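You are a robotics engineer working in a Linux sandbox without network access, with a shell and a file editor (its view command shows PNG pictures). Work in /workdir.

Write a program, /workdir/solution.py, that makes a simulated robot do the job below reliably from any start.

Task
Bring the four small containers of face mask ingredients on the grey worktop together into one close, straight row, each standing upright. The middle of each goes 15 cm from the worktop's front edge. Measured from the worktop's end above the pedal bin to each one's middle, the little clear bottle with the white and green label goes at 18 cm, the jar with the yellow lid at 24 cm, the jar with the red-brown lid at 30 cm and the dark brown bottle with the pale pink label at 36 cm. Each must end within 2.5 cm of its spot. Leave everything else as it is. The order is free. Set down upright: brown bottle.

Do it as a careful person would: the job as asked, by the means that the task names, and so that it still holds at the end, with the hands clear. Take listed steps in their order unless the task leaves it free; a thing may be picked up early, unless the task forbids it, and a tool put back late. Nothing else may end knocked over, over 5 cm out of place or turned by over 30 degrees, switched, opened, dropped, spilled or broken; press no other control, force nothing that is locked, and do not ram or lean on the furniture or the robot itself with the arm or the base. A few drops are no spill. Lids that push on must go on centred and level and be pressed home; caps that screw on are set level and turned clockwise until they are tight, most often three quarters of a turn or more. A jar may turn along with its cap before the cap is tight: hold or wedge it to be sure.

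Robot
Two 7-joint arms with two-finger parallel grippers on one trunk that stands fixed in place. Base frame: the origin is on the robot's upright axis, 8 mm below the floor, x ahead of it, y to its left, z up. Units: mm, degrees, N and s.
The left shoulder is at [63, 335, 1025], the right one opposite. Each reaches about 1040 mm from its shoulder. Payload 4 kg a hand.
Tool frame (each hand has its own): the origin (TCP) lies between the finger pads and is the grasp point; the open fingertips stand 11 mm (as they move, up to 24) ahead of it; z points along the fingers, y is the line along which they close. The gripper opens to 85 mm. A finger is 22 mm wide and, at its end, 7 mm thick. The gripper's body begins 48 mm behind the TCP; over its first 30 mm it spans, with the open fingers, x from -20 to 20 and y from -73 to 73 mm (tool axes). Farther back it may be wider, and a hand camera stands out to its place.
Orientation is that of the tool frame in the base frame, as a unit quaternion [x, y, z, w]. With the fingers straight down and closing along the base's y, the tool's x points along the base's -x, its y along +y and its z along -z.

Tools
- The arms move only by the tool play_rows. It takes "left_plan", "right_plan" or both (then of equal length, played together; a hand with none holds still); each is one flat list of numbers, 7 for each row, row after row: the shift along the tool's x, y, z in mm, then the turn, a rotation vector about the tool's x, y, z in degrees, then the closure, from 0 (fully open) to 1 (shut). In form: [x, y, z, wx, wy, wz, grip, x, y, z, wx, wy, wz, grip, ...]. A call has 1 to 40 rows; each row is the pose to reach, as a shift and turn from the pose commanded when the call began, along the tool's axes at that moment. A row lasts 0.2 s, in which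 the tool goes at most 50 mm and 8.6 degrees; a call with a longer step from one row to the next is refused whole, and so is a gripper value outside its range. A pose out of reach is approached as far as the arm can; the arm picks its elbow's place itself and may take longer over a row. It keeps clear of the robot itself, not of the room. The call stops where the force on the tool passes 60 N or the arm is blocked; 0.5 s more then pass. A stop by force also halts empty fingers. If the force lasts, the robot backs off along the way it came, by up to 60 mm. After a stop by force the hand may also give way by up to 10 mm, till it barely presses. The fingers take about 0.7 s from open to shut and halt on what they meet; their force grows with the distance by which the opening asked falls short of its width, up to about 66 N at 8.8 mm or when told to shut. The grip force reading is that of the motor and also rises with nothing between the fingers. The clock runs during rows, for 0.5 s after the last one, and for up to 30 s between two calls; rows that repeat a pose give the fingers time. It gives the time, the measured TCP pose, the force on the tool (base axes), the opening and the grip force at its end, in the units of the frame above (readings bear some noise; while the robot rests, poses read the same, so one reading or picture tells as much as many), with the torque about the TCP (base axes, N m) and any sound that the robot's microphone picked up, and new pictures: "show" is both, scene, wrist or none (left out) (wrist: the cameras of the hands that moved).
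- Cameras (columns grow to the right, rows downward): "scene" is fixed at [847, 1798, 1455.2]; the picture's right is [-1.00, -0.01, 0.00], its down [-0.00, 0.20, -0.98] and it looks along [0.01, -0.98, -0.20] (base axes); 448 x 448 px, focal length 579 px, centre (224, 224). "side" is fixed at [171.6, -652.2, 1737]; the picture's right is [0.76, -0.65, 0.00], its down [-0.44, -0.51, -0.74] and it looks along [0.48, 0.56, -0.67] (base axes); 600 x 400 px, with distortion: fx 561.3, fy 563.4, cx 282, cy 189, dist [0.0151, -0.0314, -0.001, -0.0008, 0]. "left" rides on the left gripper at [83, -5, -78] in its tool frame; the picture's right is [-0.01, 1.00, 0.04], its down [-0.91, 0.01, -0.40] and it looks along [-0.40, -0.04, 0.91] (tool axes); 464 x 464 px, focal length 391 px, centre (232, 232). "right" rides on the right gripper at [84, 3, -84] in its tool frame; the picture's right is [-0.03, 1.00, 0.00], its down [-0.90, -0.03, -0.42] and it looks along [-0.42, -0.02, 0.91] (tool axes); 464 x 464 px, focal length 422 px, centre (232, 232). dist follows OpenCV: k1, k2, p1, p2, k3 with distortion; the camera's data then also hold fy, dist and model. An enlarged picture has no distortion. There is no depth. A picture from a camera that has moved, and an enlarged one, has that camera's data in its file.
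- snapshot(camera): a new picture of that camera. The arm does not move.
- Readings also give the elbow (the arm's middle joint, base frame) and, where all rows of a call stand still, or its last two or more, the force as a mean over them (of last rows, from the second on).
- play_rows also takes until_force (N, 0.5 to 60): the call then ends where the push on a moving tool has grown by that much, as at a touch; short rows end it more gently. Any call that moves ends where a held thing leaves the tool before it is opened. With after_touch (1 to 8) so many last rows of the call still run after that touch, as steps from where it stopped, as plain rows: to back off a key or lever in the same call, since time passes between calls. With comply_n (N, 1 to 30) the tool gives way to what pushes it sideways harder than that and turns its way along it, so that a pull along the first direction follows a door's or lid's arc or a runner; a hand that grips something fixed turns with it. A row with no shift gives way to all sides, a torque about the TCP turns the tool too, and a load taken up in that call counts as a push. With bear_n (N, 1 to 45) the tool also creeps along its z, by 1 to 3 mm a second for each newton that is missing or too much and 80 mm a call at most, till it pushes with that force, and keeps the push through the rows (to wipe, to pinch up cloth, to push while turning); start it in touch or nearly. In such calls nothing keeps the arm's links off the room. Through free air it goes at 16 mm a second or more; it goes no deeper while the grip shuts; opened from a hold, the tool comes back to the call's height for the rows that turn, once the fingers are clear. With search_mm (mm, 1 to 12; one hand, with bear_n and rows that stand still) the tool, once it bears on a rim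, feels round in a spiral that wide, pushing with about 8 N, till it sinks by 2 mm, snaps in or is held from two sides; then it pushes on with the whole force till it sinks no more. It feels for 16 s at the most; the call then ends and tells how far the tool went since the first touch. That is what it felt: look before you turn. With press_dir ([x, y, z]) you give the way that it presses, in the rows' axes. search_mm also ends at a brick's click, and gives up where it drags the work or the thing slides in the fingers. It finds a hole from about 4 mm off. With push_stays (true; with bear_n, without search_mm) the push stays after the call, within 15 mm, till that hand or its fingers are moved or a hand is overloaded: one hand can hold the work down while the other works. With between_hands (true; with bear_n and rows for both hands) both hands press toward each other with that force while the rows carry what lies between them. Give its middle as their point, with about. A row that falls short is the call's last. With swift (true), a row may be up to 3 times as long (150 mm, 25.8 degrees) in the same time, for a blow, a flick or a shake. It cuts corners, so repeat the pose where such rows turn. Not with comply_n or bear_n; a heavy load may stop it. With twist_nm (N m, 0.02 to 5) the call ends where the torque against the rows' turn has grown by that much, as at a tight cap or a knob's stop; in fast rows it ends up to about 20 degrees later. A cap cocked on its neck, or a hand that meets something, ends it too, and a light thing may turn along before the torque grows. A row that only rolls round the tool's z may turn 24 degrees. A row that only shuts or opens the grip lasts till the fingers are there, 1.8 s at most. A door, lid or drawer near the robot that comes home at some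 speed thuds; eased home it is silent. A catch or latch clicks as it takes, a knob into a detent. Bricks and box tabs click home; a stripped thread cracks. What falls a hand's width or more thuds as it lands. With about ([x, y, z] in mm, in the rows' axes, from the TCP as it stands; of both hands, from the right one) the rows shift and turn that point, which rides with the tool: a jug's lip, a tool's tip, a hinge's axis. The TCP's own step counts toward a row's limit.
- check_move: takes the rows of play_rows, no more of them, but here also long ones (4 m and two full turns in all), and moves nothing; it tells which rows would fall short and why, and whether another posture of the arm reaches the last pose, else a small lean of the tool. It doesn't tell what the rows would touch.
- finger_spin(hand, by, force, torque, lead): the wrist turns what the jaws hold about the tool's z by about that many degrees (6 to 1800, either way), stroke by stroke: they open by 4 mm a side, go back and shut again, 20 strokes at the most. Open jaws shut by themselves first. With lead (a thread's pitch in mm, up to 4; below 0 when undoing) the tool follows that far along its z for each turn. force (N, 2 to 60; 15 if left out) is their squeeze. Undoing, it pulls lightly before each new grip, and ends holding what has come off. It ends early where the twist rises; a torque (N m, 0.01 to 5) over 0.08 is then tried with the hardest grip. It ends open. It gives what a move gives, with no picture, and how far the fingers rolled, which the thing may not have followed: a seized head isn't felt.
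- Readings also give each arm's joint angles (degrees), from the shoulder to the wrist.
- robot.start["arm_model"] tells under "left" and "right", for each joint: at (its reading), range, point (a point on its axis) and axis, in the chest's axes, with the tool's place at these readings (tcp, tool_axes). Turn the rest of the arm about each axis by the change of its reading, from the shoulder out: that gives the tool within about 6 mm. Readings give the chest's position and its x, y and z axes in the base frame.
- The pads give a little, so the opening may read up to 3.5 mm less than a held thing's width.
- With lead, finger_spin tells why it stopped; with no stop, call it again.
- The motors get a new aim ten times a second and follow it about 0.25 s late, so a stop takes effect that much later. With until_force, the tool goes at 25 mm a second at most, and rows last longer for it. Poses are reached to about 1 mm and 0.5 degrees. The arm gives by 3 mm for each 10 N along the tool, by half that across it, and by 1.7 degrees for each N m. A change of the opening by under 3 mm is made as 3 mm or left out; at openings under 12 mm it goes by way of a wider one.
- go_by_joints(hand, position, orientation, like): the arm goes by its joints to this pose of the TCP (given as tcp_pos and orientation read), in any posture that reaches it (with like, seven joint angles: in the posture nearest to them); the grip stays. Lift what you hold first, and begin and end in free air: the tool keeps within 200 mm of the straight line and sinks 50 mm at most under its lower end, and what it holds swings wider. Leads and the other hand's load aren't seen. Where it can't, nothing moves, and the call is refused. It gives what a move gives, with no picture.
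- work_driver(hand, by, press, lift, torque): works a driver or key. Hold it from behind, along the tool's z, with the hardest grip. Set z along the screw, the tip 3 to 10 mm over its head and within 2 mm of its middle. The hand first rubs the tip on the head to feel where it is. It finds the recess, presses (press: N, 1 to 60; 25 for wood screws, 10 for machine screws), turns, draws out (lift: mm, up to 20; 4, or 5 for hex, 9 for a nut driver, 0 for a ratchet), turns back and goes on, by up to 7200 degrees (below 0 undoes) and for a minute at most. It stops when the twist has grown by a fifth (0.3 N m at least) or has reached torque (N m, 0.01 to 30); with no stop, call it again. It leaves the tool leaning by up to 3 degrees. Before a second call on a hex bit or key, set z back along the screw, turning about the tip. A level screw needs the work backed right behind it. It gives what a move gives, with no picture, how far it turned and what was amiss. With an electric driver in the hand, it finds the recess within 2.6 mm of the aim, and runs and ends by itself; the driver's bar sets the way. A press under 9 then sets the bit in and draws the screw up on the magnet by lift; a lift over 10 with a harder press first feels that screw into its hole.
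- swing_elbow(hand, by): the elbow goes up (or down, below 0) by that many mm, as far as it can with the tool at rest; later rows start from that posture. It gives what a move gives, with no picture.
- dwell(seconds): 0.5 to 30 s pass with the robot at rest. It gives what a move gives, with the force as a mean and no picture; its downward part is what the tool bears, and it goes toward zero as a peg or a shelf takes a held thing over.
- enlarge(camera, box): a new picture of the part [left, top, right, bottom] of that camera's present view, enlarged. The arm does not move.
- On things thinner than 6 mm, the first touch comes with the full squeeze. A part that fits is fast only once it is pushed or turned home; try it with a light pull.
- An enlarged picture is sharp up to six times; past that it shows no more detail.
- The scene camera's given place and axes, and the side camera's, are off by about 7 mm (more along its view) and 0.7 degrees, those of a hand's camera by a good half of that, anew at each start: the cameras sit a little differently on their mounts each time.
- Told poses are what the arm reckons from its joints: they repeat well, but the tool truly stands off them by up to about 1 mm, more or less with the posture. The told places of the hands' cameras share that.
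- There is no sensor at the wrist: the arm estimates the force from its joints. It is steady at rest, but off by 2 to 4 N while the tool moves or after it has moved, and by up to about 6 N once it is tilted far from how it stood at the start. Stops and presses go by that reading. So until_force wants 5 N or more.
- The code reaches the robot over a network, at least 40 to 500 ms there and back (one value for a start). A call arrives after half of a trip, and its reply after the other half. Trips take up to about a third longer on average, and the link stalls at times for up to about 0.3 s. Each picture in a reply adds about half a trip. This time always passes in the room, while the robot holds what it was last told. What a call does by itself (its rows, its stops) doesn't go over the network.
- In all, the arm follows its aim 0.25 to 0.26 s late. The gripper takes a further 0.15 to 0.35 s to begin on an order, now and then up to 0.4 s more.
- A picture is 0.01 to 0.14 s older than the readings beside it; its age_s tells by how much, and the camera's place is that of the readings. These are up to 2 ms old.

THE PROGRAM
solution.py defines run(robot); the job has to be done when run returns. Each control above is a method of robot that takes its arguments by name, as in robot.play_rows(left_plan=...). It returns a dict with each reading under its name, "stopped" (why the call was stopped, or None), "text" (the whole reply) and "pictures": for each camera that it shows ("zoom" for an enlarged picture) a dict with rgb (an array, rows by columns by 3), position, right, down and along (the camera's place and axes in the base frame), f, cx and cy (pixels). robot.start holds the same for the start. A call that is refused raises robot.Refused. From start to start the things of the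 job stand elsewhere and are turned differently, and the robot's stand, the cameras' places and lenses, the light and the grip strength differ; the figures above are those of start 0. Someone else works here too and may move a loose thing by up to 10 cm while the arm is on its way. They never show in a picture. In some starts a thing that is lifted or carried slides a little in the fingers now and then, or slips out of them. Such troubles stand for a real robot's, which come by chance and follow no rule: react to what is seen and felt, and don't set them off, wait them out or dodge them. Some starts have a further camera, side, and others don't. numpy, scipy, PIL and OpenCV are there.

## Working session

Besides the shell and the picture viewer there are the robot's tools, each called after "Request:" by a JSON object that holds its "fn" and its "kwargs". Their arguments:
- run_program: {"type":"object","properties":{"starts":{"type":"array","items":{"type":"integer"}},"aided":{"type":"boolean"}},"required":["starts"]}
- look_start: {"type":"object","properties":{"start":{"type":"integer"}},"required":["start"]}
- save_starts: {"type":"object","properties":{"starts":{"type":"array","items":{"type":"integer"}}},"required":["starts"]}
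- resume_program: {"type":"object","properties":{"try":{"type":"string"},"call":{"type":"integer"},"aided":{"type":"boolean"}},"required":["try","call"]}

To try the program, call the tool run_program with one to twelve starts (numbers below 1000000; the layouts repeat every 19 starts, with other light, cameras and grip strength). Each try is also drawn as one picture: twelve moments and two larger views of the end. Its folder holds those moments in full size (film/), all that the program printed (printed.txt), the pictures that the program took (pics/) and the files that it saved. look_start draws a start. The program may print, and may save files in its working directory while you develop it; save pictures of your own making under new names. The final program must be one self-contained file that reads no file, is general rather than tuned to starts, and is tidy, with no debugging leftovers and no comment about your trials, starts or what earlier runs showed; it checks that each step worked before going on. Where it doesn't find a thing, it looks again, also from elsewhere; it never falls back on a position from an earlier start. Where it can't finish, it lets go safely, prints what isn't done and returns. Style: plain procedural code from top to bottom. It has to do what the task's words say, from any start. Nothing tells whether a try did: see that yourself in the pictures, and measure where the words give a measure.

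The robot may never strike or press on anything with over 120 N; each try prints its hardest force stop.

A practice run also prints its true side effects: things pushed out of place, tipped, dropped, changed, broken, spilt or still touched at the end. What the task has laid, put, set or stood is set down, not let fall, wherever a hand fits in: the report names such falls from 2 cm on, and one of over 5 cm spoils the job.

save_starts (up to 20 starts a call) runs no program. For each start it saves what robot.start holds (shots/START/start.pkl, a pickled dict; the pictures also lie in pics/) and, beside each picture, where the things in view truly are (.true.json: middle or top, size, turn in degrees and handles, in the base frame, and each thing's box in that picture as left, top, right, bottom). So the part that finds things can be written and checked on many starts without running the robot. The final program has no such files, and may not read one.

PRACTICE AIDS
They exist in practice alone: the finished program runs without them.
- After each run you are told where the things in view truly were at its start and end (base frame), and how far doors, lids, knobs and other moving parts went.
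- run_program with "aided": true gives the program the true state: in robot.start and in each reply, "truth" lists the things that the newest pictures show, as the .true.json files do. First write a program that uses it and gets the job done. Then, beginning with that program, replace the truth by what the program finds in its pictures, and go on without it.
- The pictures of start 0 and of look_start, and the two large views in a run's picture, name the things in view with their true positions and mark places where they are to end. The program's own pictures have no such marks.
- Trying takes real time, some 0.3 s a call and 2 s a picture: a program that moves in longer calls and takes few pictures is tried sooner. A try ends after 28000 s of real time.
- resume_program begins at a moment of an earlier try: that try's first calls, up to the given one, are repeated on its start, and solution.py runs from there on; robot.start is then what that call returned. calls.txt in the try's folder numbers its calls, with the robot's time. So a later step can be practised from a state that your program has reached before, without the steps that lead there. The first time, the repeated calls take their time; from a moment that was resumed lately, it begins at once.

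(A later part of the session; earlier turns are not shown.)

```bash
cd /workdir && wc -l src/*.py && cat src/a_head.py src/c_things.py
```

```text
   66 src/a_head.py
  223 src/b_views.py
  284 src/c_things.py
  306 src/d_hand.py
  322 src/e_act.py
 1201 total
"""Set the four face mask containers in a row on the worktop.

The hand cameras survey the worktop. Its speckle gives its height, the true seat of the cameras, its edges
and the free space above it. The containers are then moved one at a time, with a fresh look before each move.

Worktop frame (mm): origin at the top's corner, x from the front edge to the wall, y from the end to the sink, z up.
"""
import itertools

import cv2
import numpy as np
from scipy import ndimage, sparse
from scipy.optimize import least_squares
from scipy.sparse.csgraph import dijkstra
from scipy.spatial.transform import Rotation

HANDS = ("right", "left")
UP = np.array([0.0, 0.0, 1.0])

# Each container: its spot, its lid's colour, its outline as (height, radius) from the foot up, and its grip height.
KINDS = {
    "jar with the yellow lid": {
        "spot": (150, 240), "lid": "yellow", "grip": 68,
        "outline": ((0, 21.5), (69, 21.5), (78, 17), (82, 17), (83, 19.5), (101, 19.5))},
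    "jar with the red-brown lid": {
        "spot": (150, 300), "lid": "red", "grip": 42,
        "outline": ((0, 21), (44, 21), (51, 18.5), (58, 19), (59, 20), (74, 20))},
    "brown bottle": {
        "spot": (150, 360), "lid": "dark", "grip": 65,
        "outline": ((0, 21.5), (62, 21.5), (79, 15), (83, 15), (84, 16.5), (104, 16.5))},
    "clear bottle": {
        "spot": (150, 180), "lid": "dark", "grip": 43,
        "outline": ((0, 15.7), (44, 15.7), (57, 9), (62, 9), (63, 11.6), (80, 11.6))},
}

TOLERANCE = 25        # how far a container may end from its spot
LEEWAY = 10           # how far the whole row may give way to the front, where the rack leaves the fingers no room
NEAR_ENOUGH = 8       # a container that stands farther from its place in the row is set again
TRAVEL = 170          # height of the TCP at which the empty hand passes over everything
CARRY = 30            # a carried container clears the top by this much, enough even if it slides in the fingers
LOWEST_GRIP = 28      # height of the TCP at which the fingertips just clear the top
PICK_SPARE = 22       # how much wider than a container the fingers open to take it
DROP_SPARE = 14       # and to let it go
LOW_CLUTTER = 40      # height of the sponge and the brush
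HIGH_CLUTTER = 132    # height of the dish rack, and of whatever has not been seen
UPPER_ARM, FOREARM, WRIST_TO_TCP = 420.8, 314.4, 309.5

# A pose is (x, y, z, heading, tilt): the fingers lean by the tilt from straight down toward the heading.
REST = {"right": (430, -370, 1250, 0, 28), "left": (430, 370, 1250, 0, 28)}
POSTURE = [0, 10, 0, 70, 0, 70, 0]
SWEEPS = (
    ("right", ((500, -310, 1270, -10, 35), (590, -260, 1260, 15, 32), (470, -130, 1270, 35, 28),
               (500, -50, 1270, 5, 32), (610, -40, 1250, 20, 40))),
    ("right", ((560, -450, 1270, -10, 40), (680, -330, 1250, 0, 45), (700, -150, 1250, 10, 45), (420, -220, 1280, 0, 20))),
    ("left", ((500, 200, 1270, -10, 35), (620, 120, 1260, 0, 42), (460, 40, 1270, -35, 28))),
)
# Views of the worktop: the place looked at, and the turn of the hand from the line through its shoulder.
SURVEY = {"right": ((90, 70, 35), (60, 10, 0), (170, 80, -25), (120, 200, 0), (120, 320, 35), (150, 440, 10)),
          "left": ((130, 560, 0), (150, 480, 35), (130, 420, -35), (160, 260, 0))}
PARKING = ((55, 130), (55, 210), (55, 290), (55, 370), (55, 450), (150, 90), (150, 450))
CHART = ((-60, -60), (440, 780))
HEADINGS, TILTS = np.arange(-180, 180, 7.5), np.arange(25, 61, 5.0)


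class Surprise(Exception):
    """A step did not go as planned: let go, look again and plan anew."""


# ---------------------------------------------------------------- finding the containers

def ramp(value, low, high):
    return np.clip((value - low) / (high - low), 0, 1)


def mark_colours(state, view):
    """Rate each pixel as yellow, red, dark or green against the grey of the worktop, and stress hue over its speckle."""
    tone = blur(np.log(view["rgb"] + 8.0), 0.8)
    view["tone"] = tone + 4 * blur(tone - tone.mean(2, keepdims=True), 0.8)
    pixels = project(view, state["cells"][view["bare"] > 0][::7])
    grey = np.median(sample(tone, pixels) if len(pixels) > 100 else tone[view["shown"] > 0], axis=0)
    red, green, blue = np.moveaxis(tone - grey, 2, 0)
    warm, sunny = red - green, green - blue
    view["yellow"] = ramp(sunny, 0.35, 0.6) * ramp(warm, -0.1, 0.02) * ramp(0.42 * sunny - warm, -0.05, 0.05) * ramp(red, -0.6, -0.3)
    view["red"] = ramp(warm, 0.12, 0.25) * ramp(warm - 0.42 * sunny, 0.0, 0.1)
    view["green"] = ramp(-warm, 0.12, 0.25) * ramp(sunny, 0.0, 0.1)
    view["dark"] = ramp(-(red + green + blue) / 3, 0.15, 0.7) * ramp(-np.abs(red - blue), -0.5, -0.3) * (1 - view["green"])


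def size_of(thing):
    """Height, body radius and lid radius."""
    outline = np.array(KINDS[thing["name"]]["outline"]) * thing["scale"]
    return outline[-1, 0], outline[0, 1], outline[-1, 1]


def is_upright(thing):
    return thing["axis"][2] > 0.9


def rings_of(thing, spacing, count):
    """Rings of points round a container from its foot to its top, and the directions that they face."""
    heights, radii = (np.array(KINDS[thing["name"]]["outline"]) * thing["scale"]).T
    levels = np.union1d(np.arange(0, heights[-1], spacing), heights)
    first = np.cross(thing["axis"], (1, 0, 0) if abs(thing["axis"][2]) > 0.5 else UP)
    first /= np.linalg.norm(first)
    angles = np.arange(count)[:, None] * 2 * np.pi / count
    facing = np.cos(angles) * first + np.sin(angles) * np.cross(thing["axis"], first)
    rings = thing["foot"] + levels[:, None, None] * thing["axis"] + np.interp(levels, heights, radii)[:, None, None] * facing
    return rings, facing


def fill_rings(shape, rings):
    mask = np.zeros(shape, np.uint8)
    rings = np.round(np.clip(rings, -4000, 4000) * 8).astype(np.int32)
    for pair in zip(rings, rings[1:]):
        cv2.fillConvexPoly(mask, cv2.convexHull(np.concatenate(pair)), 1, shift=3)
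    return mask


def rim_of(rings, view):
    """The points of these rings that make their outline in the view, and their outward normals in the picture."""
    pixels = project(view, rings)
    zoom = 200 / max(np.ptp(pixels.reshape(-1, 2), axis=0).max(), 1.0)
    drawn = (pixels - pixels.min((0, 1))) * zoom + 20
    soft = blur(fill_rings((240, 240), drawn), 3.0)
    slope = np.dstack([cv2.Sobel(soft, -1, 1, 0), cv2.Sobel(soft, -1, 0, 1)])
    outer = sample(soft, drawn) < 0.66
    _, spread = np.unique(drawn[outer] // 7, axis=0, return_index=True)
    normals = -sample(slope, drawn[outer][spread])
    return rings[outer][spread], normals / (np.linalg.norm(normals, axis=1, keepdims=True) + 1e-9)


def contour_of(thing, view):
    """The outlines of the whole container and of its lid."""
    rings, _ = rings_of(thing, 3.0, 48)
    in_lid = (rings[:, 0] - thing["foot"]) @ thing["axis"] > KINDS[thing["name"]]["outline"][-2][0] * thing["scale"] - 0.1
    return [np.concatenate(parts) for parts in zip(rim_of(rings, view), rim_of(rings[in_lid], view))]


def lid_points(thing):
    """Points on the part of the lid that faces up."""
    height, _, radius = size_of(thing)
    top = thing["foot"] + height * thing["axis"]
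    if thing["axis"][2] > 0.5:
        _, facing = rings_of(thing, height, 8)
        return top + np.concatenate([0.4 * radius * facing[::2], 0.82 * radius * facing])
    side = np.cross(thing["axis"], UP)
    return np.array([top - depth * thing["axis"] + radius * (np.sin(angle) * side + np.cos(angle) * UP)
                     for depth in (4, 8, 12) for angle in (-0.7, -0.25, 0.25, 0.7)])


def inner_points(thing):
    rings, _ = rings_of(thing, 18.0, 4)
    return (0.6 * rings + 0.4 * rings.mean(1, keepdims=True)).reshape(-1, 3)


def ground_cells(state, view, points):
    """The cells of the worktop that lie behind these points in this view."""
    eye = view["eye"]
    stretch = eye[2] / np.maximum(eye[2] - points[..., 2:], 1.0)
    return eye[:2] + (points[..., :2] - eye[:2]) * stretch - state["low"]


def tally(state, views, points, lid=None):
    """The share of the points that show the lid's colour (or else bare worktop), and how often they are seen."""
    hits, seen = 0.0, 0.0
    for view in views:
        pixels = project(view, points)
        weight = sample(view["clear"], pixels)
        if lid:
            value = sample(view[lid], pixels)
        else:
            cells = ground_cells(state, view, points)
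            value, weight = sample(view["bare"], cells), weight * sample(state["known"], cells)
        hits, seen = hits + (value * weight).mean(-1), seen + weight.mean(-1)
    return hits / (seen + 1e-6), seen


def edge_support(views, contours, shifts):
    """How strongly the colours change across the outlines, for each shift of the container."""
    hits, seen = 0.0, 0.0
    for view, (points, normals) in zip(views, contours):
        pixels = project(view, points + shifts[:, None])
        reach = normals * max(1.3, 0.9 * view["f"] / np.linalg.norm(points.mean(0) - view["eye"]))
        step = np.linalg.norm(sample(view["tone"], pixels + reach) - sample(view["tone"], pixels - reach), axis=-1)
        weight = sample(view["clear"], pixels + 2 * reach) * sample(view["clear"], pixels - 2 * reach)
        hits, seen = hits + (step / (step + 0.4) * weight).mean(-1), seen + weight.mean(-1)
    return hits / (seen + 0.05)


def fit_outline(views, thing):
    """Slide, and turn if it lies, a container till its outline is on the edges in the views."""
    support = 0.0
    for reach, step, turns in ((6, 1.5, (-8, -4, 0, 4, 8)), (2, 0.5, (-2, 0, 2))):
        span = np.arange(-reach, reach + 0.1, step)
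        shifts = np.array([(x, y, 0.0) for x in span for y in span])
        fits = []
        for turn in (0,) if is_upright(thing) else turns:
            axis = Rotation.from_rotvec(turn * UP, degrees=True).apply(thing["axis"])
            turned = dict(thing, axis=axis, foot=thing["foot"] + size_of(thing)[0] / 2 * (thing["axis"] - axis))
            supports = edge_support(views, [contour_of(turned, view) for view in views], shifts)
            fits.append((supports.max(), dict(turned, foot=turned["foot"] + shifts[supports.argmax()])))
        support, thing = max(fits, key=lambda fit: fit[0])
    return dict(thing, edges=support)


def views_of(views, thing):
    return [view for view in views if sample(view["clear"], project(view, inner_points(thing))).mean() > 0.3]


def rate(state, views, thing):
    """From 0 to 1: the lid has its colour, the outline lies on edges, and the worktop shows round it but not through it."""
    colour, _ = tally(state, views, lid_points(thing), KINDS[thing["name"]]["lid"])
    through, _ = tally(state, views, inner_points(thing))
    hits, seen = 0.1, 0.2
    for view in views:
        points, normals = rim_of(rings_of(thing, 3.0, 48)[0], view)
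        share, weight = tally(state, [view], points + 7 * normals @ view["axes"][:, :2].T)
        hits, seen = hits + share * weight, seen + weight
    thing["parts"] = (colour, through, thing["edges"], hits / seen)
    return ramp(colour, 0.1, 0.8) * ramp(-through, -0.5, -0.1) * ramp(thing["edges"], 0.25, 0.6) * ramp(hits / seen, -0.1, 0.9)


def search(state, views, name, upright, others):
    """The likeliest place of one container in these views, standing or lying; None if there is none."""
    model = {"name": name, "scale": 1.0, "foot": np.zeros(3), "axis": UP}
    height, radius, _ = size_of(model)
    axes = [UP] if upright else [np.array([np.cos(a), np.sin(a), 0]) for a in np.radians(np.arange(0, 360, 15))]
    places = state["cells"][::3, ::3][state["room"][::3, ::3]]
    through, seen = tally(state, views, places[:, None] + radius * UP)
    in_view = sum(sample(view["clear"], project(view, places + radius * UP)) for view in views) > 0.5
    places = places[(through < 0.4) & in_view]
    for other in others:
        places = places[distance_to(other, places + radius * UP) > radius - 8]
    leads = []
    for axis in axes if len(places) else []:
        shape = dict(model, axis=axis, foot=np.zeros(3) if upright else radius * UP - height / 2 * axis)
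        colour, seen = tally(state, views, places[:, None] + lid_points(shape), KINDS[name]["lid"])
        likely = (colour > 0.3) & (seen > 0.7)
        if likely.any():
            through, _ = tally(state, views, places[likely, None] + inner_points(shape))
            halo = rings_of(shape, 25.0, 12 if upright else 2)
            around, _ = tally(state, views, places[likely, None] + (halo[0] + 9 * halo[1]).reshape(-1, 3))
            merits = colour[likely] * (1 - through) ** 2 * (0.3 + np.minimum(around, 0.4))
            leads += [(merit, dict(shape, foot=shape["foot"] + place)) for merit, place in zip(merits, places[likely])]
    leads.sort(key=lambda lead: -lead[0])
    fits = []
    while leads and len(fits) < 6 and (not fits or max(fit["score"] for fit in fits) < 0.8):
        lead = leads[0][1]
        leads = [other for other in leads if np.abs(other[1]["foot"] - lead["foot"]).max() > 9]
        near = views_of(views, lead)
        if near:
            fit = fit_outline(near, lead)
            fit["score"] = rate(state, near, fit) * (1 if len(near) > 1 else 0.6)
            fits.append(fit)
    return max(fits, key=lambda fit: fit["score"], default=None)


def distance_to(thing, points):
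    """From each point to a container, taken as a plain cylinder."""
    height, radius, _ = size_of(thing)
    offset = points - thing["foot"]
    along = offset @ thing["axis"]
    beside = np.sqrt(np.maximum((offset * offset).sum(-1) - along * along, 0)) - radius
    beyond = np.maximum(along - height, -along)
    return np.where((beside > 0) & (beyond > 0), np.hypot(beside, beyond), np.maximum(beside, beyond))


def hide(views, thing):
    """Leave a container that has been found out of the further search."""
    rings, _ = rings_of(thing, 30.0, 24)
    for view in views:
        if ((rings - view["eye"]) @ view["axes"][:, 2]).min() > 10:
            view["clear"] = view["clear"] * (1 - cv2.dilate(fill_rings(view["grey"].shape, project(view, rings)), disc(3)))


def measure(views, thing):
    """Fit a standing container's size too."""
    near = views_of(views, thing)
    fits = [fit_outline(near, dict(thing, scale=scale)) for scale in np.arange(0.94, 1.07, 0.02)]
    return max(fits, key=lambda fit: fit["edges"] - 0.4 * abs(fit["scale"] - 1))


def shadow_of(state, view, things):
    """The cells of the worktop that these containers hide in this view."""
    hidden = np.zeros(view["bare"].shape, np.uint8)
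    for thing in things:
        hidden |= fill_rings(hidden.shape, ground_cells(state, view, rings_of(thing, 30.0, 24)[0]))
    return cv2.dilate(hidden, disc(9))


def chart_clutter(state, views, things):
    """Map how far each cell is from the low green things and from whatever else is not open worktop."""
    off_top = (state["cells"][..., :2].min(-1) < 8).astype(np.uint8)
    free, green, seen = off_top.copy(), 0.0, 1e-6
    for view in views:
        greenish = (sample(view["green"], project(view, state["cells"])) > 0.5) & view["covers"]
        passable = view["bare"] | off_top | shadow_of(state, view, things) | cv2.dilate(greenish.astype(np.uint8), disc(12))
        free |= cv2.morphologyEx(passable, cv2.MORPH_OPEN, disc(20)) & view["bare"]
        green, seen = green + greenish, seen + view["covers"]
    low = cv2.dilate(cv2.morphologyEx((green / seen > 0.3).astype(np.uint8), cv2.MORPH_OPEN, disc(4)), disc(16))
    taken = 1 - (free | shadow_of(state, dict(views[0], eye=1e6 * UP), things))
    high = cv2.morphologyEx(taken & (1 - low), cv2.MORPH_OPEN, disc(30))
    overhang = cv2.dilate(high, disc(10))
    low = cv2.morphologyEx(taken & low, cv2.MORPH_OPEN, disc(5))
    state["clutter"] = [(height, (ndimage.distance_transform_edt(mask == 0) - 10.0 * mask).astype(np.float32))
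                        for height, mask in ((HIGH_CLUTTER, overhang), (LOW_CLUTTER, low)) if mask.any()]
    state["room"] = (cv2.erode(high, disc(50)) | off_top) == 0


def find_things(state, views):
    """Find the containers in a set of views; those that are not found are left out."""
    state["known"] = np.any([view["bare"] for view in views], axis=0).astype(np.float32)
    for view in views:
        view["clear"] = view["shown"]
        mark_colours(state, view)
    chart_clutter(state, views, [])
    things = {}
    for name in KINDS:
        fits = [search(state, views, name, True, things.values())]
        if not fits[0] or fits[0]["score"] < 0.6:
            fits.append(search(state, views, name, False, things.values()))
        best = max(filter(None, fits), key=lambda fit: fit["score"], default=None)
        if best and best["score"] > 0.2:
            things[name] = measure(views, best) if is_upright(best) else best
            hide(views, things[name])
    chart_clutter(state, views, things.values())
    return things


def confirm(state, views, thing):
    """The container's place as these views show it, if it still is about where it was; else None."""
    near = views_of(views, thing)
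    if not near:
        return None
    fit = fit_outline(near, thing)
    fit["score"] = rate(state, near, fit)
    return fit if fit["score"] > 0.15 and np.linalg.norm(fit["foot"] - thing["foot"]) < 7.5 else None


def has_left(state, view, thing):
    """Whether the view shows bare worktop where the container was."""
    through, seen = tally(state, [view], inner_points(thing))
    return seen > 0.25 and through > 0.5


def is_blocked(state, view, places, things):
    """Whether something that is not one of these containers now covers one of these places."""
    strange = (1 - (view["bare"] | shadow_of(state, view, things))) * (view["covers"] & (state["known"] > 0))
    strange = cv2.dilate(cv2.morphologyEx(strange.astype(np.uint8), cv2.MORPH_OPEN, disc(13)), disc(18))
    return sample(strange, places[:, :2] - state["low"]).any()
```

```bash
cd /workdir && cat src/d_hand.py
```

```text
# ---------------------------------------------------------------- planning

def attitude(poses):
    """The tool's axes at these poses; the fingers close level and the camera is on the upper side."""
    heading, tilt = np.radians(poses[..., 3]), np.radians(poses[..., 4])
    x = np.stack([np.cos(tilt) * np.cos(heading), np.cos(tilt) * np.sin(heading), np.sin(tilt)], -1)
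    z = np.stack([np.sin(tilt) * np.cos(heading), np.sin(tilt) * np.sin(heading), -np.cos(tilt)], -1)
    return np.stack([x, np.cross(z, x), z], -1)


def wrapped(angle):
    return (angle + 180) % 360 - 180


def at_height(poses, height):
    poses = np.array(poses, float)
    poses[..., 2] = height
    return poses


def shoulder(state, hand):
    point = np.add(state["reading"]["chest position"], state["robot"].start["arm_model"][hand]["point"][1])
    return (point - state["origin"]) @ state["axes"]


def bearing(state, hand, places):
    offset = np.asarray(places)[..., :2] - shoulder(state, hand)[:2]
    return np.degrees(np.arctan2(offset[..., 1], offset[..., 0]))


def swivel(state, hand, poses):
    """How far the hand is turned from the line through its shoulder."""
    return wrapped(poses[..., 3] - bearing(state, hand, poses))


def unwound(state, hand, pose):
    """The same pose, with its heading counted from the line through the shoulder, so that turns go the arm's way."""
    return np.r_[pose[:3], bearing(state, hand, pose) + swivel(state, hand, pose), pose[4]]


def strain(state, hand, poses):
    """How awkward these poses are for the arm with its elbow up, a straight wrist above all; infinite if out of reach."""
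    along = attitude(poses)[..., 2]
    wrist = poses[..., :3] - WRIST_TO_TCP * along - shoulder(state, hand)
    span = np.linalg.norm(wrist, axis=-1, keepdims=True)
    line = wrist / span
    above = UP - line[..., 2:] * line
    forward = (UPPER_ARM ** 2 - FOREARM ** 2 + span ** 2) / (2 * span)
    rise = np.sqrt(np.maximum(UPPER_ARM ** 2 - forward ** 2, 0))
    elbow = forward * line + rise * above / np.linalg.norm(above, axis=-1, keepdims=True)
    bend = np.degrees(np.arccos(np.clip(((wrist - elbow) * along).sum(-1) / FOREARM, -1, 1)))
    turn = swivel(state, hand, poses)
    cost = 0.2 * (turn / 90) ** 2 + 0.1 * ((abs(poses[..., 4]) - 35) / 25) ** 2 + 0.5 * ramp(-bend, -30, -12)
    return np.where((abs(span[..., 0] - 510) < 205) & (bend < 110) & (abs(turn) < 100), cost, np.inf)


def in_reach(state, hand, poses):
    return np.isfinite(strain(state, hand, poses)).all()


def finger_tip(opening):
    """How far the fingertips stand ahead of the TCP."""
    return np.interp(opening, (0, 42, 64, 85), (24, 22, 18, 11))


def hand_points(opening):
    """Points on the outside of the hand, in the tool's frame."""
    half, tip = opening / 2, finger_tip(opening)
    boxes = [((-11, 11), (half, half + 13), (tip - 38, tip), 8),                    # finger
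             ((-20, 20), (half, half + 14), (tip - 55, tip - 38), 10),              # inner link
             ((-14, 14), (half + 14, half + 31), (tip - 62, tip - 43), 10),         # knuckle
             ((-14, 14), (45, max(70, half + 31)), (-92, tip - 62), 14),            # outer link
             ((-20, 20), (0, 45), (-100, -48), 15),                                 # palm
             ((-57, -25), (0, 18), (-120, -80), 14),                                # plug
             ((39, 72), (0, 47), (-168, -138), 17),                                 # block on the wrist
             ((62, 102), (0, 24), (-112, -74), 20)]                                 # camera
    points = [(39 * np.cos(angle), 39 * np.sin(angle), z) for angle in np.linspace(0, np.pi, 9) for z in range(-280, -99, 18)]
    for *ranges, spacing in boxes:
        grid = np.stack(np.meshgrid(*(np.linspace(a, b, int(np.ceil((b - a) / spacing)) + 1) for a, b in ranges)), -1)
        points.extend(grid[np.isclose(grid[..., None], ranges).any((-1, -2))])
    return np.concatenate([points, np.multiply(points, (1, -1, 1))])


def placed(points, poses):
    """Points of the tool's frame at each of these poses."""
    return poses[..., None, :3] + points @ np.swapaxes(attitude(poses), -1, -2)


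def clutter_gap(state, points):
    """The least distance from each set of points to the rack, the sponge and the like."""
    cells = np.clip(points[..., :2] - state["low"], 0, np.subtract(CHART[1], CHART[0]) - 1)
    gaps = [np.maximum(sample(field, cells), points[..., 2] - height).min(-1) for height, field in state["clutter"]]
    return np.min(gaps + [np.full(points.shape[:-2], 99.0)], axis=0)


def least_gap(state, points, others):
    return np.min([clutter_gap(state, points)] + [distance_to(other, points).min(-1) for other in others], axis=0)


def tightness(gap):
    """The cost of passing this close to something."""
    return np.where(gap < -3, np.inf, 6 * (np.maximum(24 - gap, 0) / 24) ** 4)


def spaced(waypoints, step, turn):
    """Poses along the waypoints, at most this many mm and degrees apart, closer at both ends for a soft start and stop."""
    waypoints = np.array(waypoints, float)
    legs = np.diff(waypoints, axis=0)
    lengths = np.maximum(np.linalg.norm(legs[:, :3], axis=1) / step, np.linalg.norm(legs[:, 3:], axis=1) / turn)
    marks = np.r_[0, np.cumsum(lengths + 1e-6)]
    count = int(np.ceil(marks[-1])) + 2
    pace = np.minimum(np.minimum(np.arange(count), np.arange(count)[::-1]) + 1, 3)
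    return np.column_stack([np.interp(np.cumsum(pace) / pace.sum() * marks[-1], marks, column) for column in waypoints.T])


def standing(thing, place):
    return dict(thing, foot=np.array([place[0], place[1], 0.0]), axis=UP)


def choose_row(state):
    """Fix each container's place in the row."""
    room = clutter_gap(state, np.array([(*kind["spot"], 0.0) for kind in KINDS.values()]))
    state["row"] = {name: np.subtract(kind["spot"], (np.clip(70 - room, 0, LEEWAY), 0)) for name, kind in KINDS.items()}


def in_row(state, thing):
    return is_upright(thing) and np.linalg.norm(thing["foot"][:2] - state["row"][thing["name"]]) <= NEAR_ENOUGH


def grip_height(thing):
    kind = KINDS[thing["name"]]
    return size_of(thing)[0] - kind["outline"][-1][0] + kind["grip"] - (0 if is_upright(thing) else 6)


def grip_point(thing):
    point = thing["foot"] + grip_height(thing) * thing["axis"]
    return at_height(point, max(point[2], LOWEST_GRIP))


def open_for(thing, spare):
    return 2 * size_of(thing)[1] + spare


def cheapest_way(first, last, toll):
    """Waypoints between two poses of one height and tilt, where toll(poses) is the cost for each mm or degree."""
    turns = np.arange(min(first[3], last[3]) - 75, max(first[3], last[3]) + 76, 15)
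    lines = (np.arange(30, 340, 12), np.arange(30, 660, 15), (), turns, ())
    grid = np.stack(np.meshgrid(*(np.union1d(line, ends) for line, *ends in zip(lines, first, last))), -1)
    poses = grid.reshape(-1, 5)
    tolls = np.concatenate([toll(part) for part in np.array_split(poses, 60)])
    index = np.arange(len(poses)).reshape(grid.shape[:-1])
    a, b = (np.concatenate([np.delete(index, end, axis).ravel() for axis in range(5)]) for end in (0, -1))
    links = np.linalg.norm(poses[a] - poses[b], axis=1) * (tolls[a] + tolls[b]) / 2 + 1e-6
    start, goal = (np.linalg.norm(poses - pose, axis=1).argmin() for pose in (first, last))
    to_go, onward = dijkstra(sparse.csr_matrix((links, (a, b)), shape=(len(poses),) * 2), False, goal, True)
    trail = [start]
    while trail[-1] != goal:
        trail.append(onward[trail[-1]])
    corners = [start]
    while corners[-1] != goal:
        for ahead in trail[:trail.index(corners[-1]):-1]:
            leg = poses[[corners[-1], ahead]]
            if np.linalg.norm(leg[1] - leg[0]) * toll(np.linspace(*leg, 40)).mean() <= to_go[corners[-1]] - to_go[ahead]:
                break
        corners.append(ahead)
    return list(poses[corners])


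def carry_path(state, move, lift):
    """Waypoints at this lift from over the pick to over the drop, round the other things; None if there is no way."""
    hand, thing, others = move["hand"], move["thing"], move["others"]
    pick, drop = unwound(state, hand, move["pick"]), unwound(state, hand, move["drop"])
    first, last = at_height(pick, pick[2] + lift), at_height(drop, drop[2] + lift)
    load = (rings_of(thing, 25.0, 12)[0].reshape(-1, 3) - pick[:3]) @ attitude(pick)
    points = np.concatenate([hand_points(open_for(thing, 0)), load])
    points = points[placed(points, first)[:, 2].argsort()]
    lifted = placed(points, first)
    underside = points[np.unique(lifted[lifted[:, 2] < HIGH_CLUTTER + 24, :2] // 10, axis=0, return_index=True)[1]]

    def toll(poses):
        tight = tightness(least_gap(state, placed(underside, poses), others))
        brink = ramp(-poses[:, :2].min(1), -60, -20)
        return 1 + 3 * brink + 8 * np.minimum(tight, 100) + np.minimum(strain(state, hand, poses), 1000)

    route = [first, np.r_[last[:2], first[2], last[3], first[4]]]
    if toll(np.linspace(*route, 40)).mean() > 1.3:
        route = cheapest_way(*route, toll)
    route += [at_height(route[-1], last[2]), last]
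    poses = np.vstack([first, spaced(route, 8, 4)])
    gaps = least_gap(state, placed(points, poses), others)
    return route if in_reach(state, hand, poses) and gaps.min() > min(8, gaps[0], gaps[-1]) - 3 else None


def grip_costs(state, thing, is_there, neighbours):
    """The cost and heading of the best grip on a standing container: by each neighbour's place, then by hand and tilt."""
    poses = np.array([[(*grip_point(thing), heading, tilt) for heading in HEADINGS] for tilt in TILTS])
    strains = np.array([np.maximum(strain(state, hand, poses), strain(state, hand, at_height(poses, TRAVEL))) for hand in HANDS])
    strains += 0 if is_upright(thing) else np.inf
    usable = np.isfinite(strains).any(0)
    usable[0, 0] = True
    points = placed(hand_points(open_for(thing, PICK_SPARE if is_there else DROP_SPARE)), poses[usable])
    tight = tightness(clutter_gap(state, points))
    radius = size_of(thing)[1]
    for places in neighbours:
        gaps = np.full((len(places), len(points)), 99.0)
        for gap, other in zip(gaps, places):
            apart = distance_to(other, thing["foot"] + radius * UP) - radius
            if apart < 200:
                gap[:] = distance_to(other, points).min(-1) if is_there or apart > 6 else -99
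        tight = np.maximum(tight[..., None, :], tightness(gaps))
    costs = np.tile(strains, (*tight.shape[:-1], 1, 1, 1))
    costs[..., usable] += tight[..., None, :]
    return costs.min(-1), HEADINGS[costs.argmin(-1)]


def distrust(state, thing, hand, tilt):
    """The extra cost of a hand and tilt with which moving this container has gone wrong before."""
    return sum(0.1 + 0.2 * (abs(tilt - move["pick"][4]) < 7) for move in state["mishaps"]
               if (move["thing"]["name"], move["hand"]) == (thing["name"], hand))


def list_moves(state, places, layouts):
    """All moves between the layouts that these places allow, as columns; the last three are by hand and tilt."""
    columns = []
    for which, own in enumerate(places):
        neighbours = places[:which] + places[which + 1:]
        costs, headings = zip(*(grip_costs(state, thing, thing is own[0], neighbours) for thing in own))
        doubts = np.array([np.zeros(len(TILTS)) + distrust(state, own[0], hand, TILTS) for hand in HANDS])
        for start, end in itertools.product(range(len(own)), range(1, len(own))):
            line = np.linspace(own[start]["foot"], own[end]["foot"], 20) + 20 * UP
            effort = 1 + np.linalg.norm(line[-1] - line[0]) / 2000
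            for others in neighbours:
                effort = np.add.outer(effort, [0.25 * (distance_to(other, line[3:-3]).min() < 30) for other in others])
            cost = effort[..., None, None] + costs[start] + costs[end] + doubts
            before, after = (np.take(layouts, index, which).ravel() for index in (start, end))
            columns.append((before, after, np.full(len(before), which),
                            *(part.reshape(-1, *doubts.shape) for part in (cost, headings[start], headings[end]))))
    return [np.concatenate(column) for column in zip(*columns)]


def ordering_move(state):
    """The first move of the easiest order that brings most containers to their spots; some may be parked on the way."""
    parking = [place for place in PARKING if clutter_gap(state, np.array([[*place, 0.0]])) > 35]
    places = [[thing] + [standing(thing, place) for place in (state["row"][name], *parking)]
              for name, thing in state["things"].items()]
    scenes = list(itertools.product(*places))
    left = np.array([sum(not in_row(state, thing) for thing in scene) for scene in scenes])
    if not left[0]:
        return None
    before, after, mover, costs, picks, drops = list_moves(state, places, np.arange(len(scenes)).reshape([*map(len, places)]))
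    moves = {}
    for _ in range(12):
        graph = sparse.csr_matrix((costs.min((1, 2)), (before, after)), shape=(len(scenes),) * 2)
        spent, previous = dijkstra(graph, True, 0, True)
        layout, move, settled = (spent + 100 * left).argmin(), None, True
        while layout:
            edge = np.flatnonzero((before == previous[layout]) & (after == layout))[0]
            hand, tilt = np.unravel_index(costs[edge].argmin(), costs[edge].shape)
            layout = before[edge]
            if (edge, hand) not in moves:
                thing, goal = scenes[layout][mover[edge]], scenes[after[edge]][mover[edge]]
                move = {"hand": HANDS[hand], "thing": thing, "goal": goal,
                        "others": [other for other in scenes[layout] if other is not thing],
                        "pick": np.r_[grip_point(thing), picks[edge, hand, tilt], TILTS[tilt]],
                        "drop": np.r_[grip_point(goal), drops[edge, hand, tilt], TILTS[tilt]]}
                moves[edge, hand] = dict(move, route=carry_path(state, move, CARRY))
                if not moves[edge, hand]["route"]:
                    costs[edge, hand] += 6
                    settled = False
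            move = moves[edge, hand]
        if settled:
            break
    return move


def righting_moves(state, thing):
    """Moves that stand a lying container up, or that lay it across the arm's line so that the next one can; easiest first."""
    others = [other for other in state["things"].values() if other is not thing]
    toward_lid = np.degrees(np.arctan2(thing["axis"][1], thing["axis"][0]))
    points, options = hand_points(open_for(thing, PICK_SPARE)), []
    for hand, (turn, tilt, swing), x, y, side in itertools.product(
            HANDS, ((180, 45, 90), (180, 55, 90), (180, 25, 0), (0, 25, 0), (0, 45, 0)), (75, 120), range(90, 480, 40), (-90, 90)):
        pick = np.r_[grip_point(thing), toward_lid + turn, tilt]
        drop = np.r_[x, y, grip_height(thing) if swing else pick[2], bearing(state, hand, (x, y)) + side, tilt - swing]
        poses = np.array([pick, drop, np.r_[drop[:4], tilt]])
        if in_reach(state, hand, np.vstack([poses, at_height(poses[:2], TRAVEL)])):
            cost = tightness(least_gap(state, placed(points, poses), others) - (0, 10, 10)).sum() + distrust(state, thing, hand, tilt)
            cost += np.linalg.norm(drop[:2] - pick[:2]) / 1000 + (0 if swing else 2)
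            options.append((cost, {"hand": hand, "thing": thing, "goal": None, "others": others, "pick": pick, "drop": drop}))
    return [move for cost, move in sorted(options, key=lambda option: option[0])[:8] if np.isfinite(cost)]


def next_move(state):
    """What to move next, with its route: round the other things, and over them only if it must be. None if nothing."""
    for thing in state["things"].values():
        for move in righting_moves(state, thing) if state["rightings"] < 7 and not is_upright(thing) else []:
            route = carry_path(state, move, CARRY)
            if route:
                state["rightings"] += 1
                return dict(move, route=route)
    move = ordering_move(state)
    if move and not move["route"]:
        move["route"] = carry_path(state, move, 80) or carry_path(state, move, HIGH_CLUTTER + 10)
    return move
```

```bash
cd /workdir && cat src/e_act.py
```

```text
# ---------------------------------------------------------------- moving

def frame_turn(state):
    return np.degrees(np.arctan2(state["axes"][1, 0], state["axes"][0, 0]))


def from_base(state, pose):
    return np.r_[(pose[:3] - state["origin"]) @ state["axes"], pose[3] - frame_turn(state), pose[4]]


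def tool_of(state, hand):
    reading = state["reading"]
    return np.array(reading[hand + "_tcp_pos"], float), Rotation.from_quat(reading[hand + "_orientation"]).as_matrix()


def pose_of(state, hand):
    tcp, tool = tool_of(state, hand)
    angles = np.degrees([np.arctan2(tool[0, 1], -tool[1, 1]), np.arctan2(tool[2, 0], -tool[2, 2])])
    return unwound(state, hand, from_base(state, np.r_[tcp, angles]))


def play(state, hand, rows, **options):
    closure = float(np.clip(1 - state["asked"][hand] / 85, 0, 1))
    plan = [float(value) for row in rows for value in (*row, closure)]
    state["reading"] = state["robot"].play_rows(**{hand + "_plan": plan}, **options)
    return state["reading"]["stopped"]


def glide(state, hand, waypoints, step=40, turn=5.5, **options):
    """Go through the waypoints by at most this many mm and degrees a row. Returns why it stopped early, or None."""
    poses = spaced([pose_of(state, hand)] + [unwound(state, hand, pose) for pose in waypoints], step, turn)
    for part in np.array_split(poses, int(np.ceil(max(len(poses) / 40, np.ptp(poses[:, 3]) / 140)))):
        tcp, tool = tool_of(state, hand)
        shifts = (state["origin"] + part[:, :3] @ state["axes"].T - tcp) @ tool
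        turns = Rotation.from_matrix(tool.T @ state["axes"] @ attitude(part)).as_rotvec(degrees=True)
        stopped = play(state, hand, np.c_[shifts, turns], **options)
        miss = pose_of(state, hand) - part[-1]
        if stopped:
            return stopped
        if np.linalg.norm(miss[:3]) > 5 or np.abs(wrapped(miss[3:])).max() > 3:
            state["cramped"].add(hand)
            return "it fell short"
    return None


def go(state, hand, waypoints, step=40, turn=5.5, **options):
    """Glide, and make sure that the hand got there."""
    stopped = glide(state, hand, waypoints, step, turn, **options)
    if stopped:
        raise Surprise(f"the {hand} hand did not get there ({stopped})")


def set_fingers(state, hand, opening):
    state["asked"][hand] = opening
    play(state, hand, np.zeros((3, 6)))
    return state["reading"][hand + "_opening"]


def rise(state, hand):
    """Take the empty hand straight up to the travel height, open it wide and bring its camera to the upper side."""
    pose = pose_of(state, hand)
    if pose[2] < TRAVEL - 5:
        glide(state, hand, [at_height(pose, TRAVEL)], step=16)
    state["asked"][hand] = 85
    if pose[4] < 0:
        glide(state, hand, [np.r_[0.8 * pose[:2] + 0.2 * shoulder(state, hand)[:2], TRAVEL + 50, pose[3], 25]])


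def rest(state, hand):
    home = from_base(state, np.array(REST[hand], float))
    if np.linalg.norm((pose_of(state, hand) - home)[:3]) > 20:
        rise(state, hand)
        glide(state, hand, [home])


def take_posture(state, hand):
    """Go by the joints to the rest pose, with the elbow up and the wrist in the middle of its range."""
    orientation = Rotation.from_matrix(attitude(np.array(REST[hand], float))).as_quat().tolist()
    state["reading"] = state["robot"].go_by_joints(hand=hand, position=list(REST[hand][:3]), orientation=orientation, like=POSTURE)


def get_ready(state, hand):
    """Take the other hand out of the way, and untwist this arm if it fell short or its elbow or wrist has swung round."""
    rest(state, HANDS[1 - HANDS.index(hand)])
    joints = state["reading"][hand + "_joint angles"]
    if hand in state["cramped"] or joints[5] < 0 or np.abs(joints[:5:2]).max() > 135:
        state["cramped"].discard(hand)
        rest(state, hand)
        take_posture(state, hand)


def unfold(state):
    """Lift both hands and turn them so that their cameras look down from the far side."""
    for hand in HANDS:
        tcp, tool = tool_of(state, hand)
        if tcp[2] < 1165:
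            play(state, hand, [np.r_[part * (1170 - tcp[2]) * UP @ tool, 0, 0, 0] for part in np.linspace(0.125, 1, 8)])
        take_posture(state, hand)


# ---------------------------------------------------------------- looking

def photograph(state, hand):
    picture = state["robot"].snapshot(camera=hand)["pictures"][hand]
    return make_view(hand, picture, *tool_of(state, hand), state["reading"][hand + "_opening"])


def glance(state, hand):
    """A new view, compared with the chart of the worktop."""
    view = photograph(state, hand)
    frame_view(state, view)
    lay_flat(view, state["cells"])
    settle_view(view, state["pattern"])
    lay_flat(view, state["cells"])
    mark_bare(view, state["pattern"])
    mark_colours(state, view)
    view["clear"] = view["shown"]
    return view


def aim_camera(state, hand, x, y, turn, distance=350):
    """Point the hand's camera at a place on the worktop, from as steeply above as the arm can. Tells if it could."""
    get_ready(state, hand)
    sight = np.array([81, 0, -81]) + distance * np.array([-0.43, 0, 0.9])
    for tilt in range(22, 68, 3):
        pose = np.array([x, y, 0, bearing(state, hand, (x, y)) + turn, tilt], float)
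        pose[:3] -= attitude(pose) @ sight
        pose[2] = max(pose[2], TRAVEL)
        if in_reach(state, hand, pose):
            glide(state, hand, [pose])
            return True
    return False


def tour(state, attempt):
    """Views of the whole working area; each further attempt looks from somewhat elsewhere."""
    dx, dy, distance = ((0, 0, 350), (25, 30, 380), (-25, -25, 400))[attempt % 3]
    views = []
    for hand in sorted(HANDS, key=lambda hand: -tool_of(state, hand)[0][0]):
        for x, y, turn in SURVEY[hand]:
            if aim_camera(state, hand, x + dx, y + dy, turn, distance):
                views.append(photograph(state, hand))
    return views


def find_worktop(state):
    """Set the worktop's frame, roughly from a sweep ahead of the robot, then from a tour, whose views are returned."""
    views = []
    for hand, poses in SWEEPS:
        get_ready(state, hand)
        for pose in poses:
            glide(state, hand, [from_base(state, np.array(pose, float))])
            views.append(photograph(state, hand))
        if calibrate(state, views):
            chart_worktop(state, views, (250, -600), (1100, 450))
            if find_corner(state, views):
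                close = tour(state, 0)
                calibrate(state, views[:5] + close)
                chart_worktop(state, close, *CHART)
                find_corner(state, close)
                sharpen_corner(state, close)
                return close
    return None


def take_stock(state, views=None):
    """Find all four containers anew, looking again from elsewhere while one is missing."""
    for attempt in range(3):
        views = views or tour(state, attempt)
        chart_worktop(state, views, *CHART)
        state["things"] = find_things(state, views)
        if len(state["things"]) == len(KINDS):
            return
        views = None


def check_scene(state, view, move):
    """Make sure that no container in view has gone and that nothing new is on the move's route.

    An alarm on the route that repeated surveys have not borne out is put down to glare.
    """
    things = state["things"].values()
    for thing in things:
        if has_left(state, view, thing):
            raise Surprise(f"the {thing['name']} is no longer where it was")
    if state["alarms"] < 2 and is_blocked(state, view, spaced(move["route"], 10, 90), things):
        state["alarms"] += 1
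        raise Surprise("something new is in the way")


def sight(state, views, thing):
    """Make sure that the container is where it is thought to be, and correct its place by these views."""
    seen = confirm(state, views, thing)
    if not seen:
        raise Surprise(f"the {thing['name']} is not where it should be")
    seen["foot"] = (thing["foot"] + len(views) * seen["foot"]) / (1 + len(views))
    state["things"][thing["name"]] = seen
    return seen


def check_row(state):
    """Measure the finished row from two sides."""
    hand = max(HANDS, key=lambda hand: tool_of(state, hand)[0][0])
    views = [glance(state, hand) for x, y, turn in ((120, 310, 15), (120, 230, -15)) if aim_camera(state, hand, x, y, turn, 380)]
    for name in KINDS:
        if name not in state["things"] or not in_row(state, sight(state, views, state["things"][name])):
            raise Surprise(f"the {name} does not stand on its spot")


# ---------------------------------------------------------------- the job

def pick_up(state, move):
    """Grip the container, after making sure from above and again between the fingers that it is there."""
    hand, name = move["hand"], move["thing"]["name"]
    if aim_camera(state, hand, *spaced(move["route"], 10, 90)[:, :2].mean(0), 0, 400):
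        check_scene(state, glance(state, hand), move)
    go(state, hand, [at_height(move["pick"], TRAVEL)])
    view = glance(state, hand)
    thing = sight(state, [view], move["thing"])
    check_scene(state, view, move)
    move["pick"][:2] = move["route"][0][:2] = grip_point(thing)[:2]
    set_fingers(state, hand, open_for(thing, PICK_SPARE))
    go(state, hand, [move["pick"]], step=5, until_force=10)
    if is_upright(thing) and not confirm(state, [glance(state, hand)], thing):
        raise Surprise(f"the {name} is not between the fingers")
    set_fingers(state, hand, open_for(thing, -8))
    check_hold(state, move)


def is_gripping(state, hand):
    return state["reading"][hand + "_grasp_force"] > 8


def check_hold(state, move):
    opening = state["reading"][move["hand"] + "_opening"]
    if not (is_gripping(state, move["hand"]) and -5.5 < opening - open_for(move["thing"], 0) < 4):
        raise Surprise(f"the fingers, {opening:.0f} mm apart, don't hold the {move['thing']['name']}")


def carry(state, move):
    for waypoints, step in ((move["route"][:1], 5), (move["route"][1:], 10)):
        go(state, move["hand"], waypoints, step=step, turn=5)
        check_hold(state, move)
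    photograph(state, move["hand"])


def set_down(state, move, level):
    """Lower what the hand still holds till it bears on the worktop, let go and lift the hand clear."""
    hand = move["hand"]
    if is_gripping(state, hand):
        glide(state, hand, [at_height(pose_of(state, hand), level - 5)], step=2.5, until_force=8)
    if state["asked"][hand] < open_for(move["thing"], DROP_SPARE):
        set_fingers(state, hand, open_for(move["thing"], DROP_SPARE))
    rise(state, hand)


def transfer(state, move):
    if not move["route"]:
        raise Surprise(f"there is no clear way for the {move['thing']['name']}")
    try:
        pick_up(state, move)
        carry(state, move)
    finally:
        set_down(state, move, min(move["pick"][2], move["drop"][2]))
    state["alarms"] = 0
    if move["goal"]:
        sight(state, [glance(state, move["hand"])], move["goal"])
    else:
        take_stock(state)


def arrange(state):
    """Move containers till the row is seen to be right, or nothing more can be done."""
    idle = 0
    for _ in range(24):
        move = next_move(state)
        try:
            if not move:
                check_row(state)
                return
            transfer(state, move)
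        except (Surprise, state["robot"].Refused) as trouble:
            print(f"Looking again: {trouble}.")
            take_stock(state)
            state["mishaps"] += [move] if move else []
            idle = 0 if move else idle + 1
            if idle == 3:
                return


def report(state):
    for name in KINDS:
        thing = state["things"].get(name)
        if not thing:
            print(f"Not done: the {name} was not found.")
        elif not is_upright(thing):
            print(f"Not done: the {name} lies on its side.")
        else:
            miss = np.linalg.norm(thing["foot"][:2] - KINDS[name]["spot"])
            print(f"{'Done' if miss <= TOLERANCE else 'Not done'}: the {name} stands {miss:.0f} mm from its spot.")


def run(robot):
    state = {"robot": robot, "reading": robot.start, "origin": np.zeros(3), "axes": np.eye(3),
             "mount": {hand: np.zeros(6) for hand in HANDS}, "asked": {hand: 85 for hand in HANDS},
             "things": {}, "mishaps": [], "alarms": 0, "rightings": 0, "cramped": set()}
    try:
        unfold(state)
        views = find_worktop(state)
        if views:
            take_stock(state, views)
            choose_row(state)
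            arrange(state)
        else:
            print("Not done: the worktop's corner was not found.")
        for hand in HANDS:
            rest(state, hand)
    except robot.Refused as refusal:
        print(f"Not done: the robot refused a move ({refusal}).")
    report(state)
```

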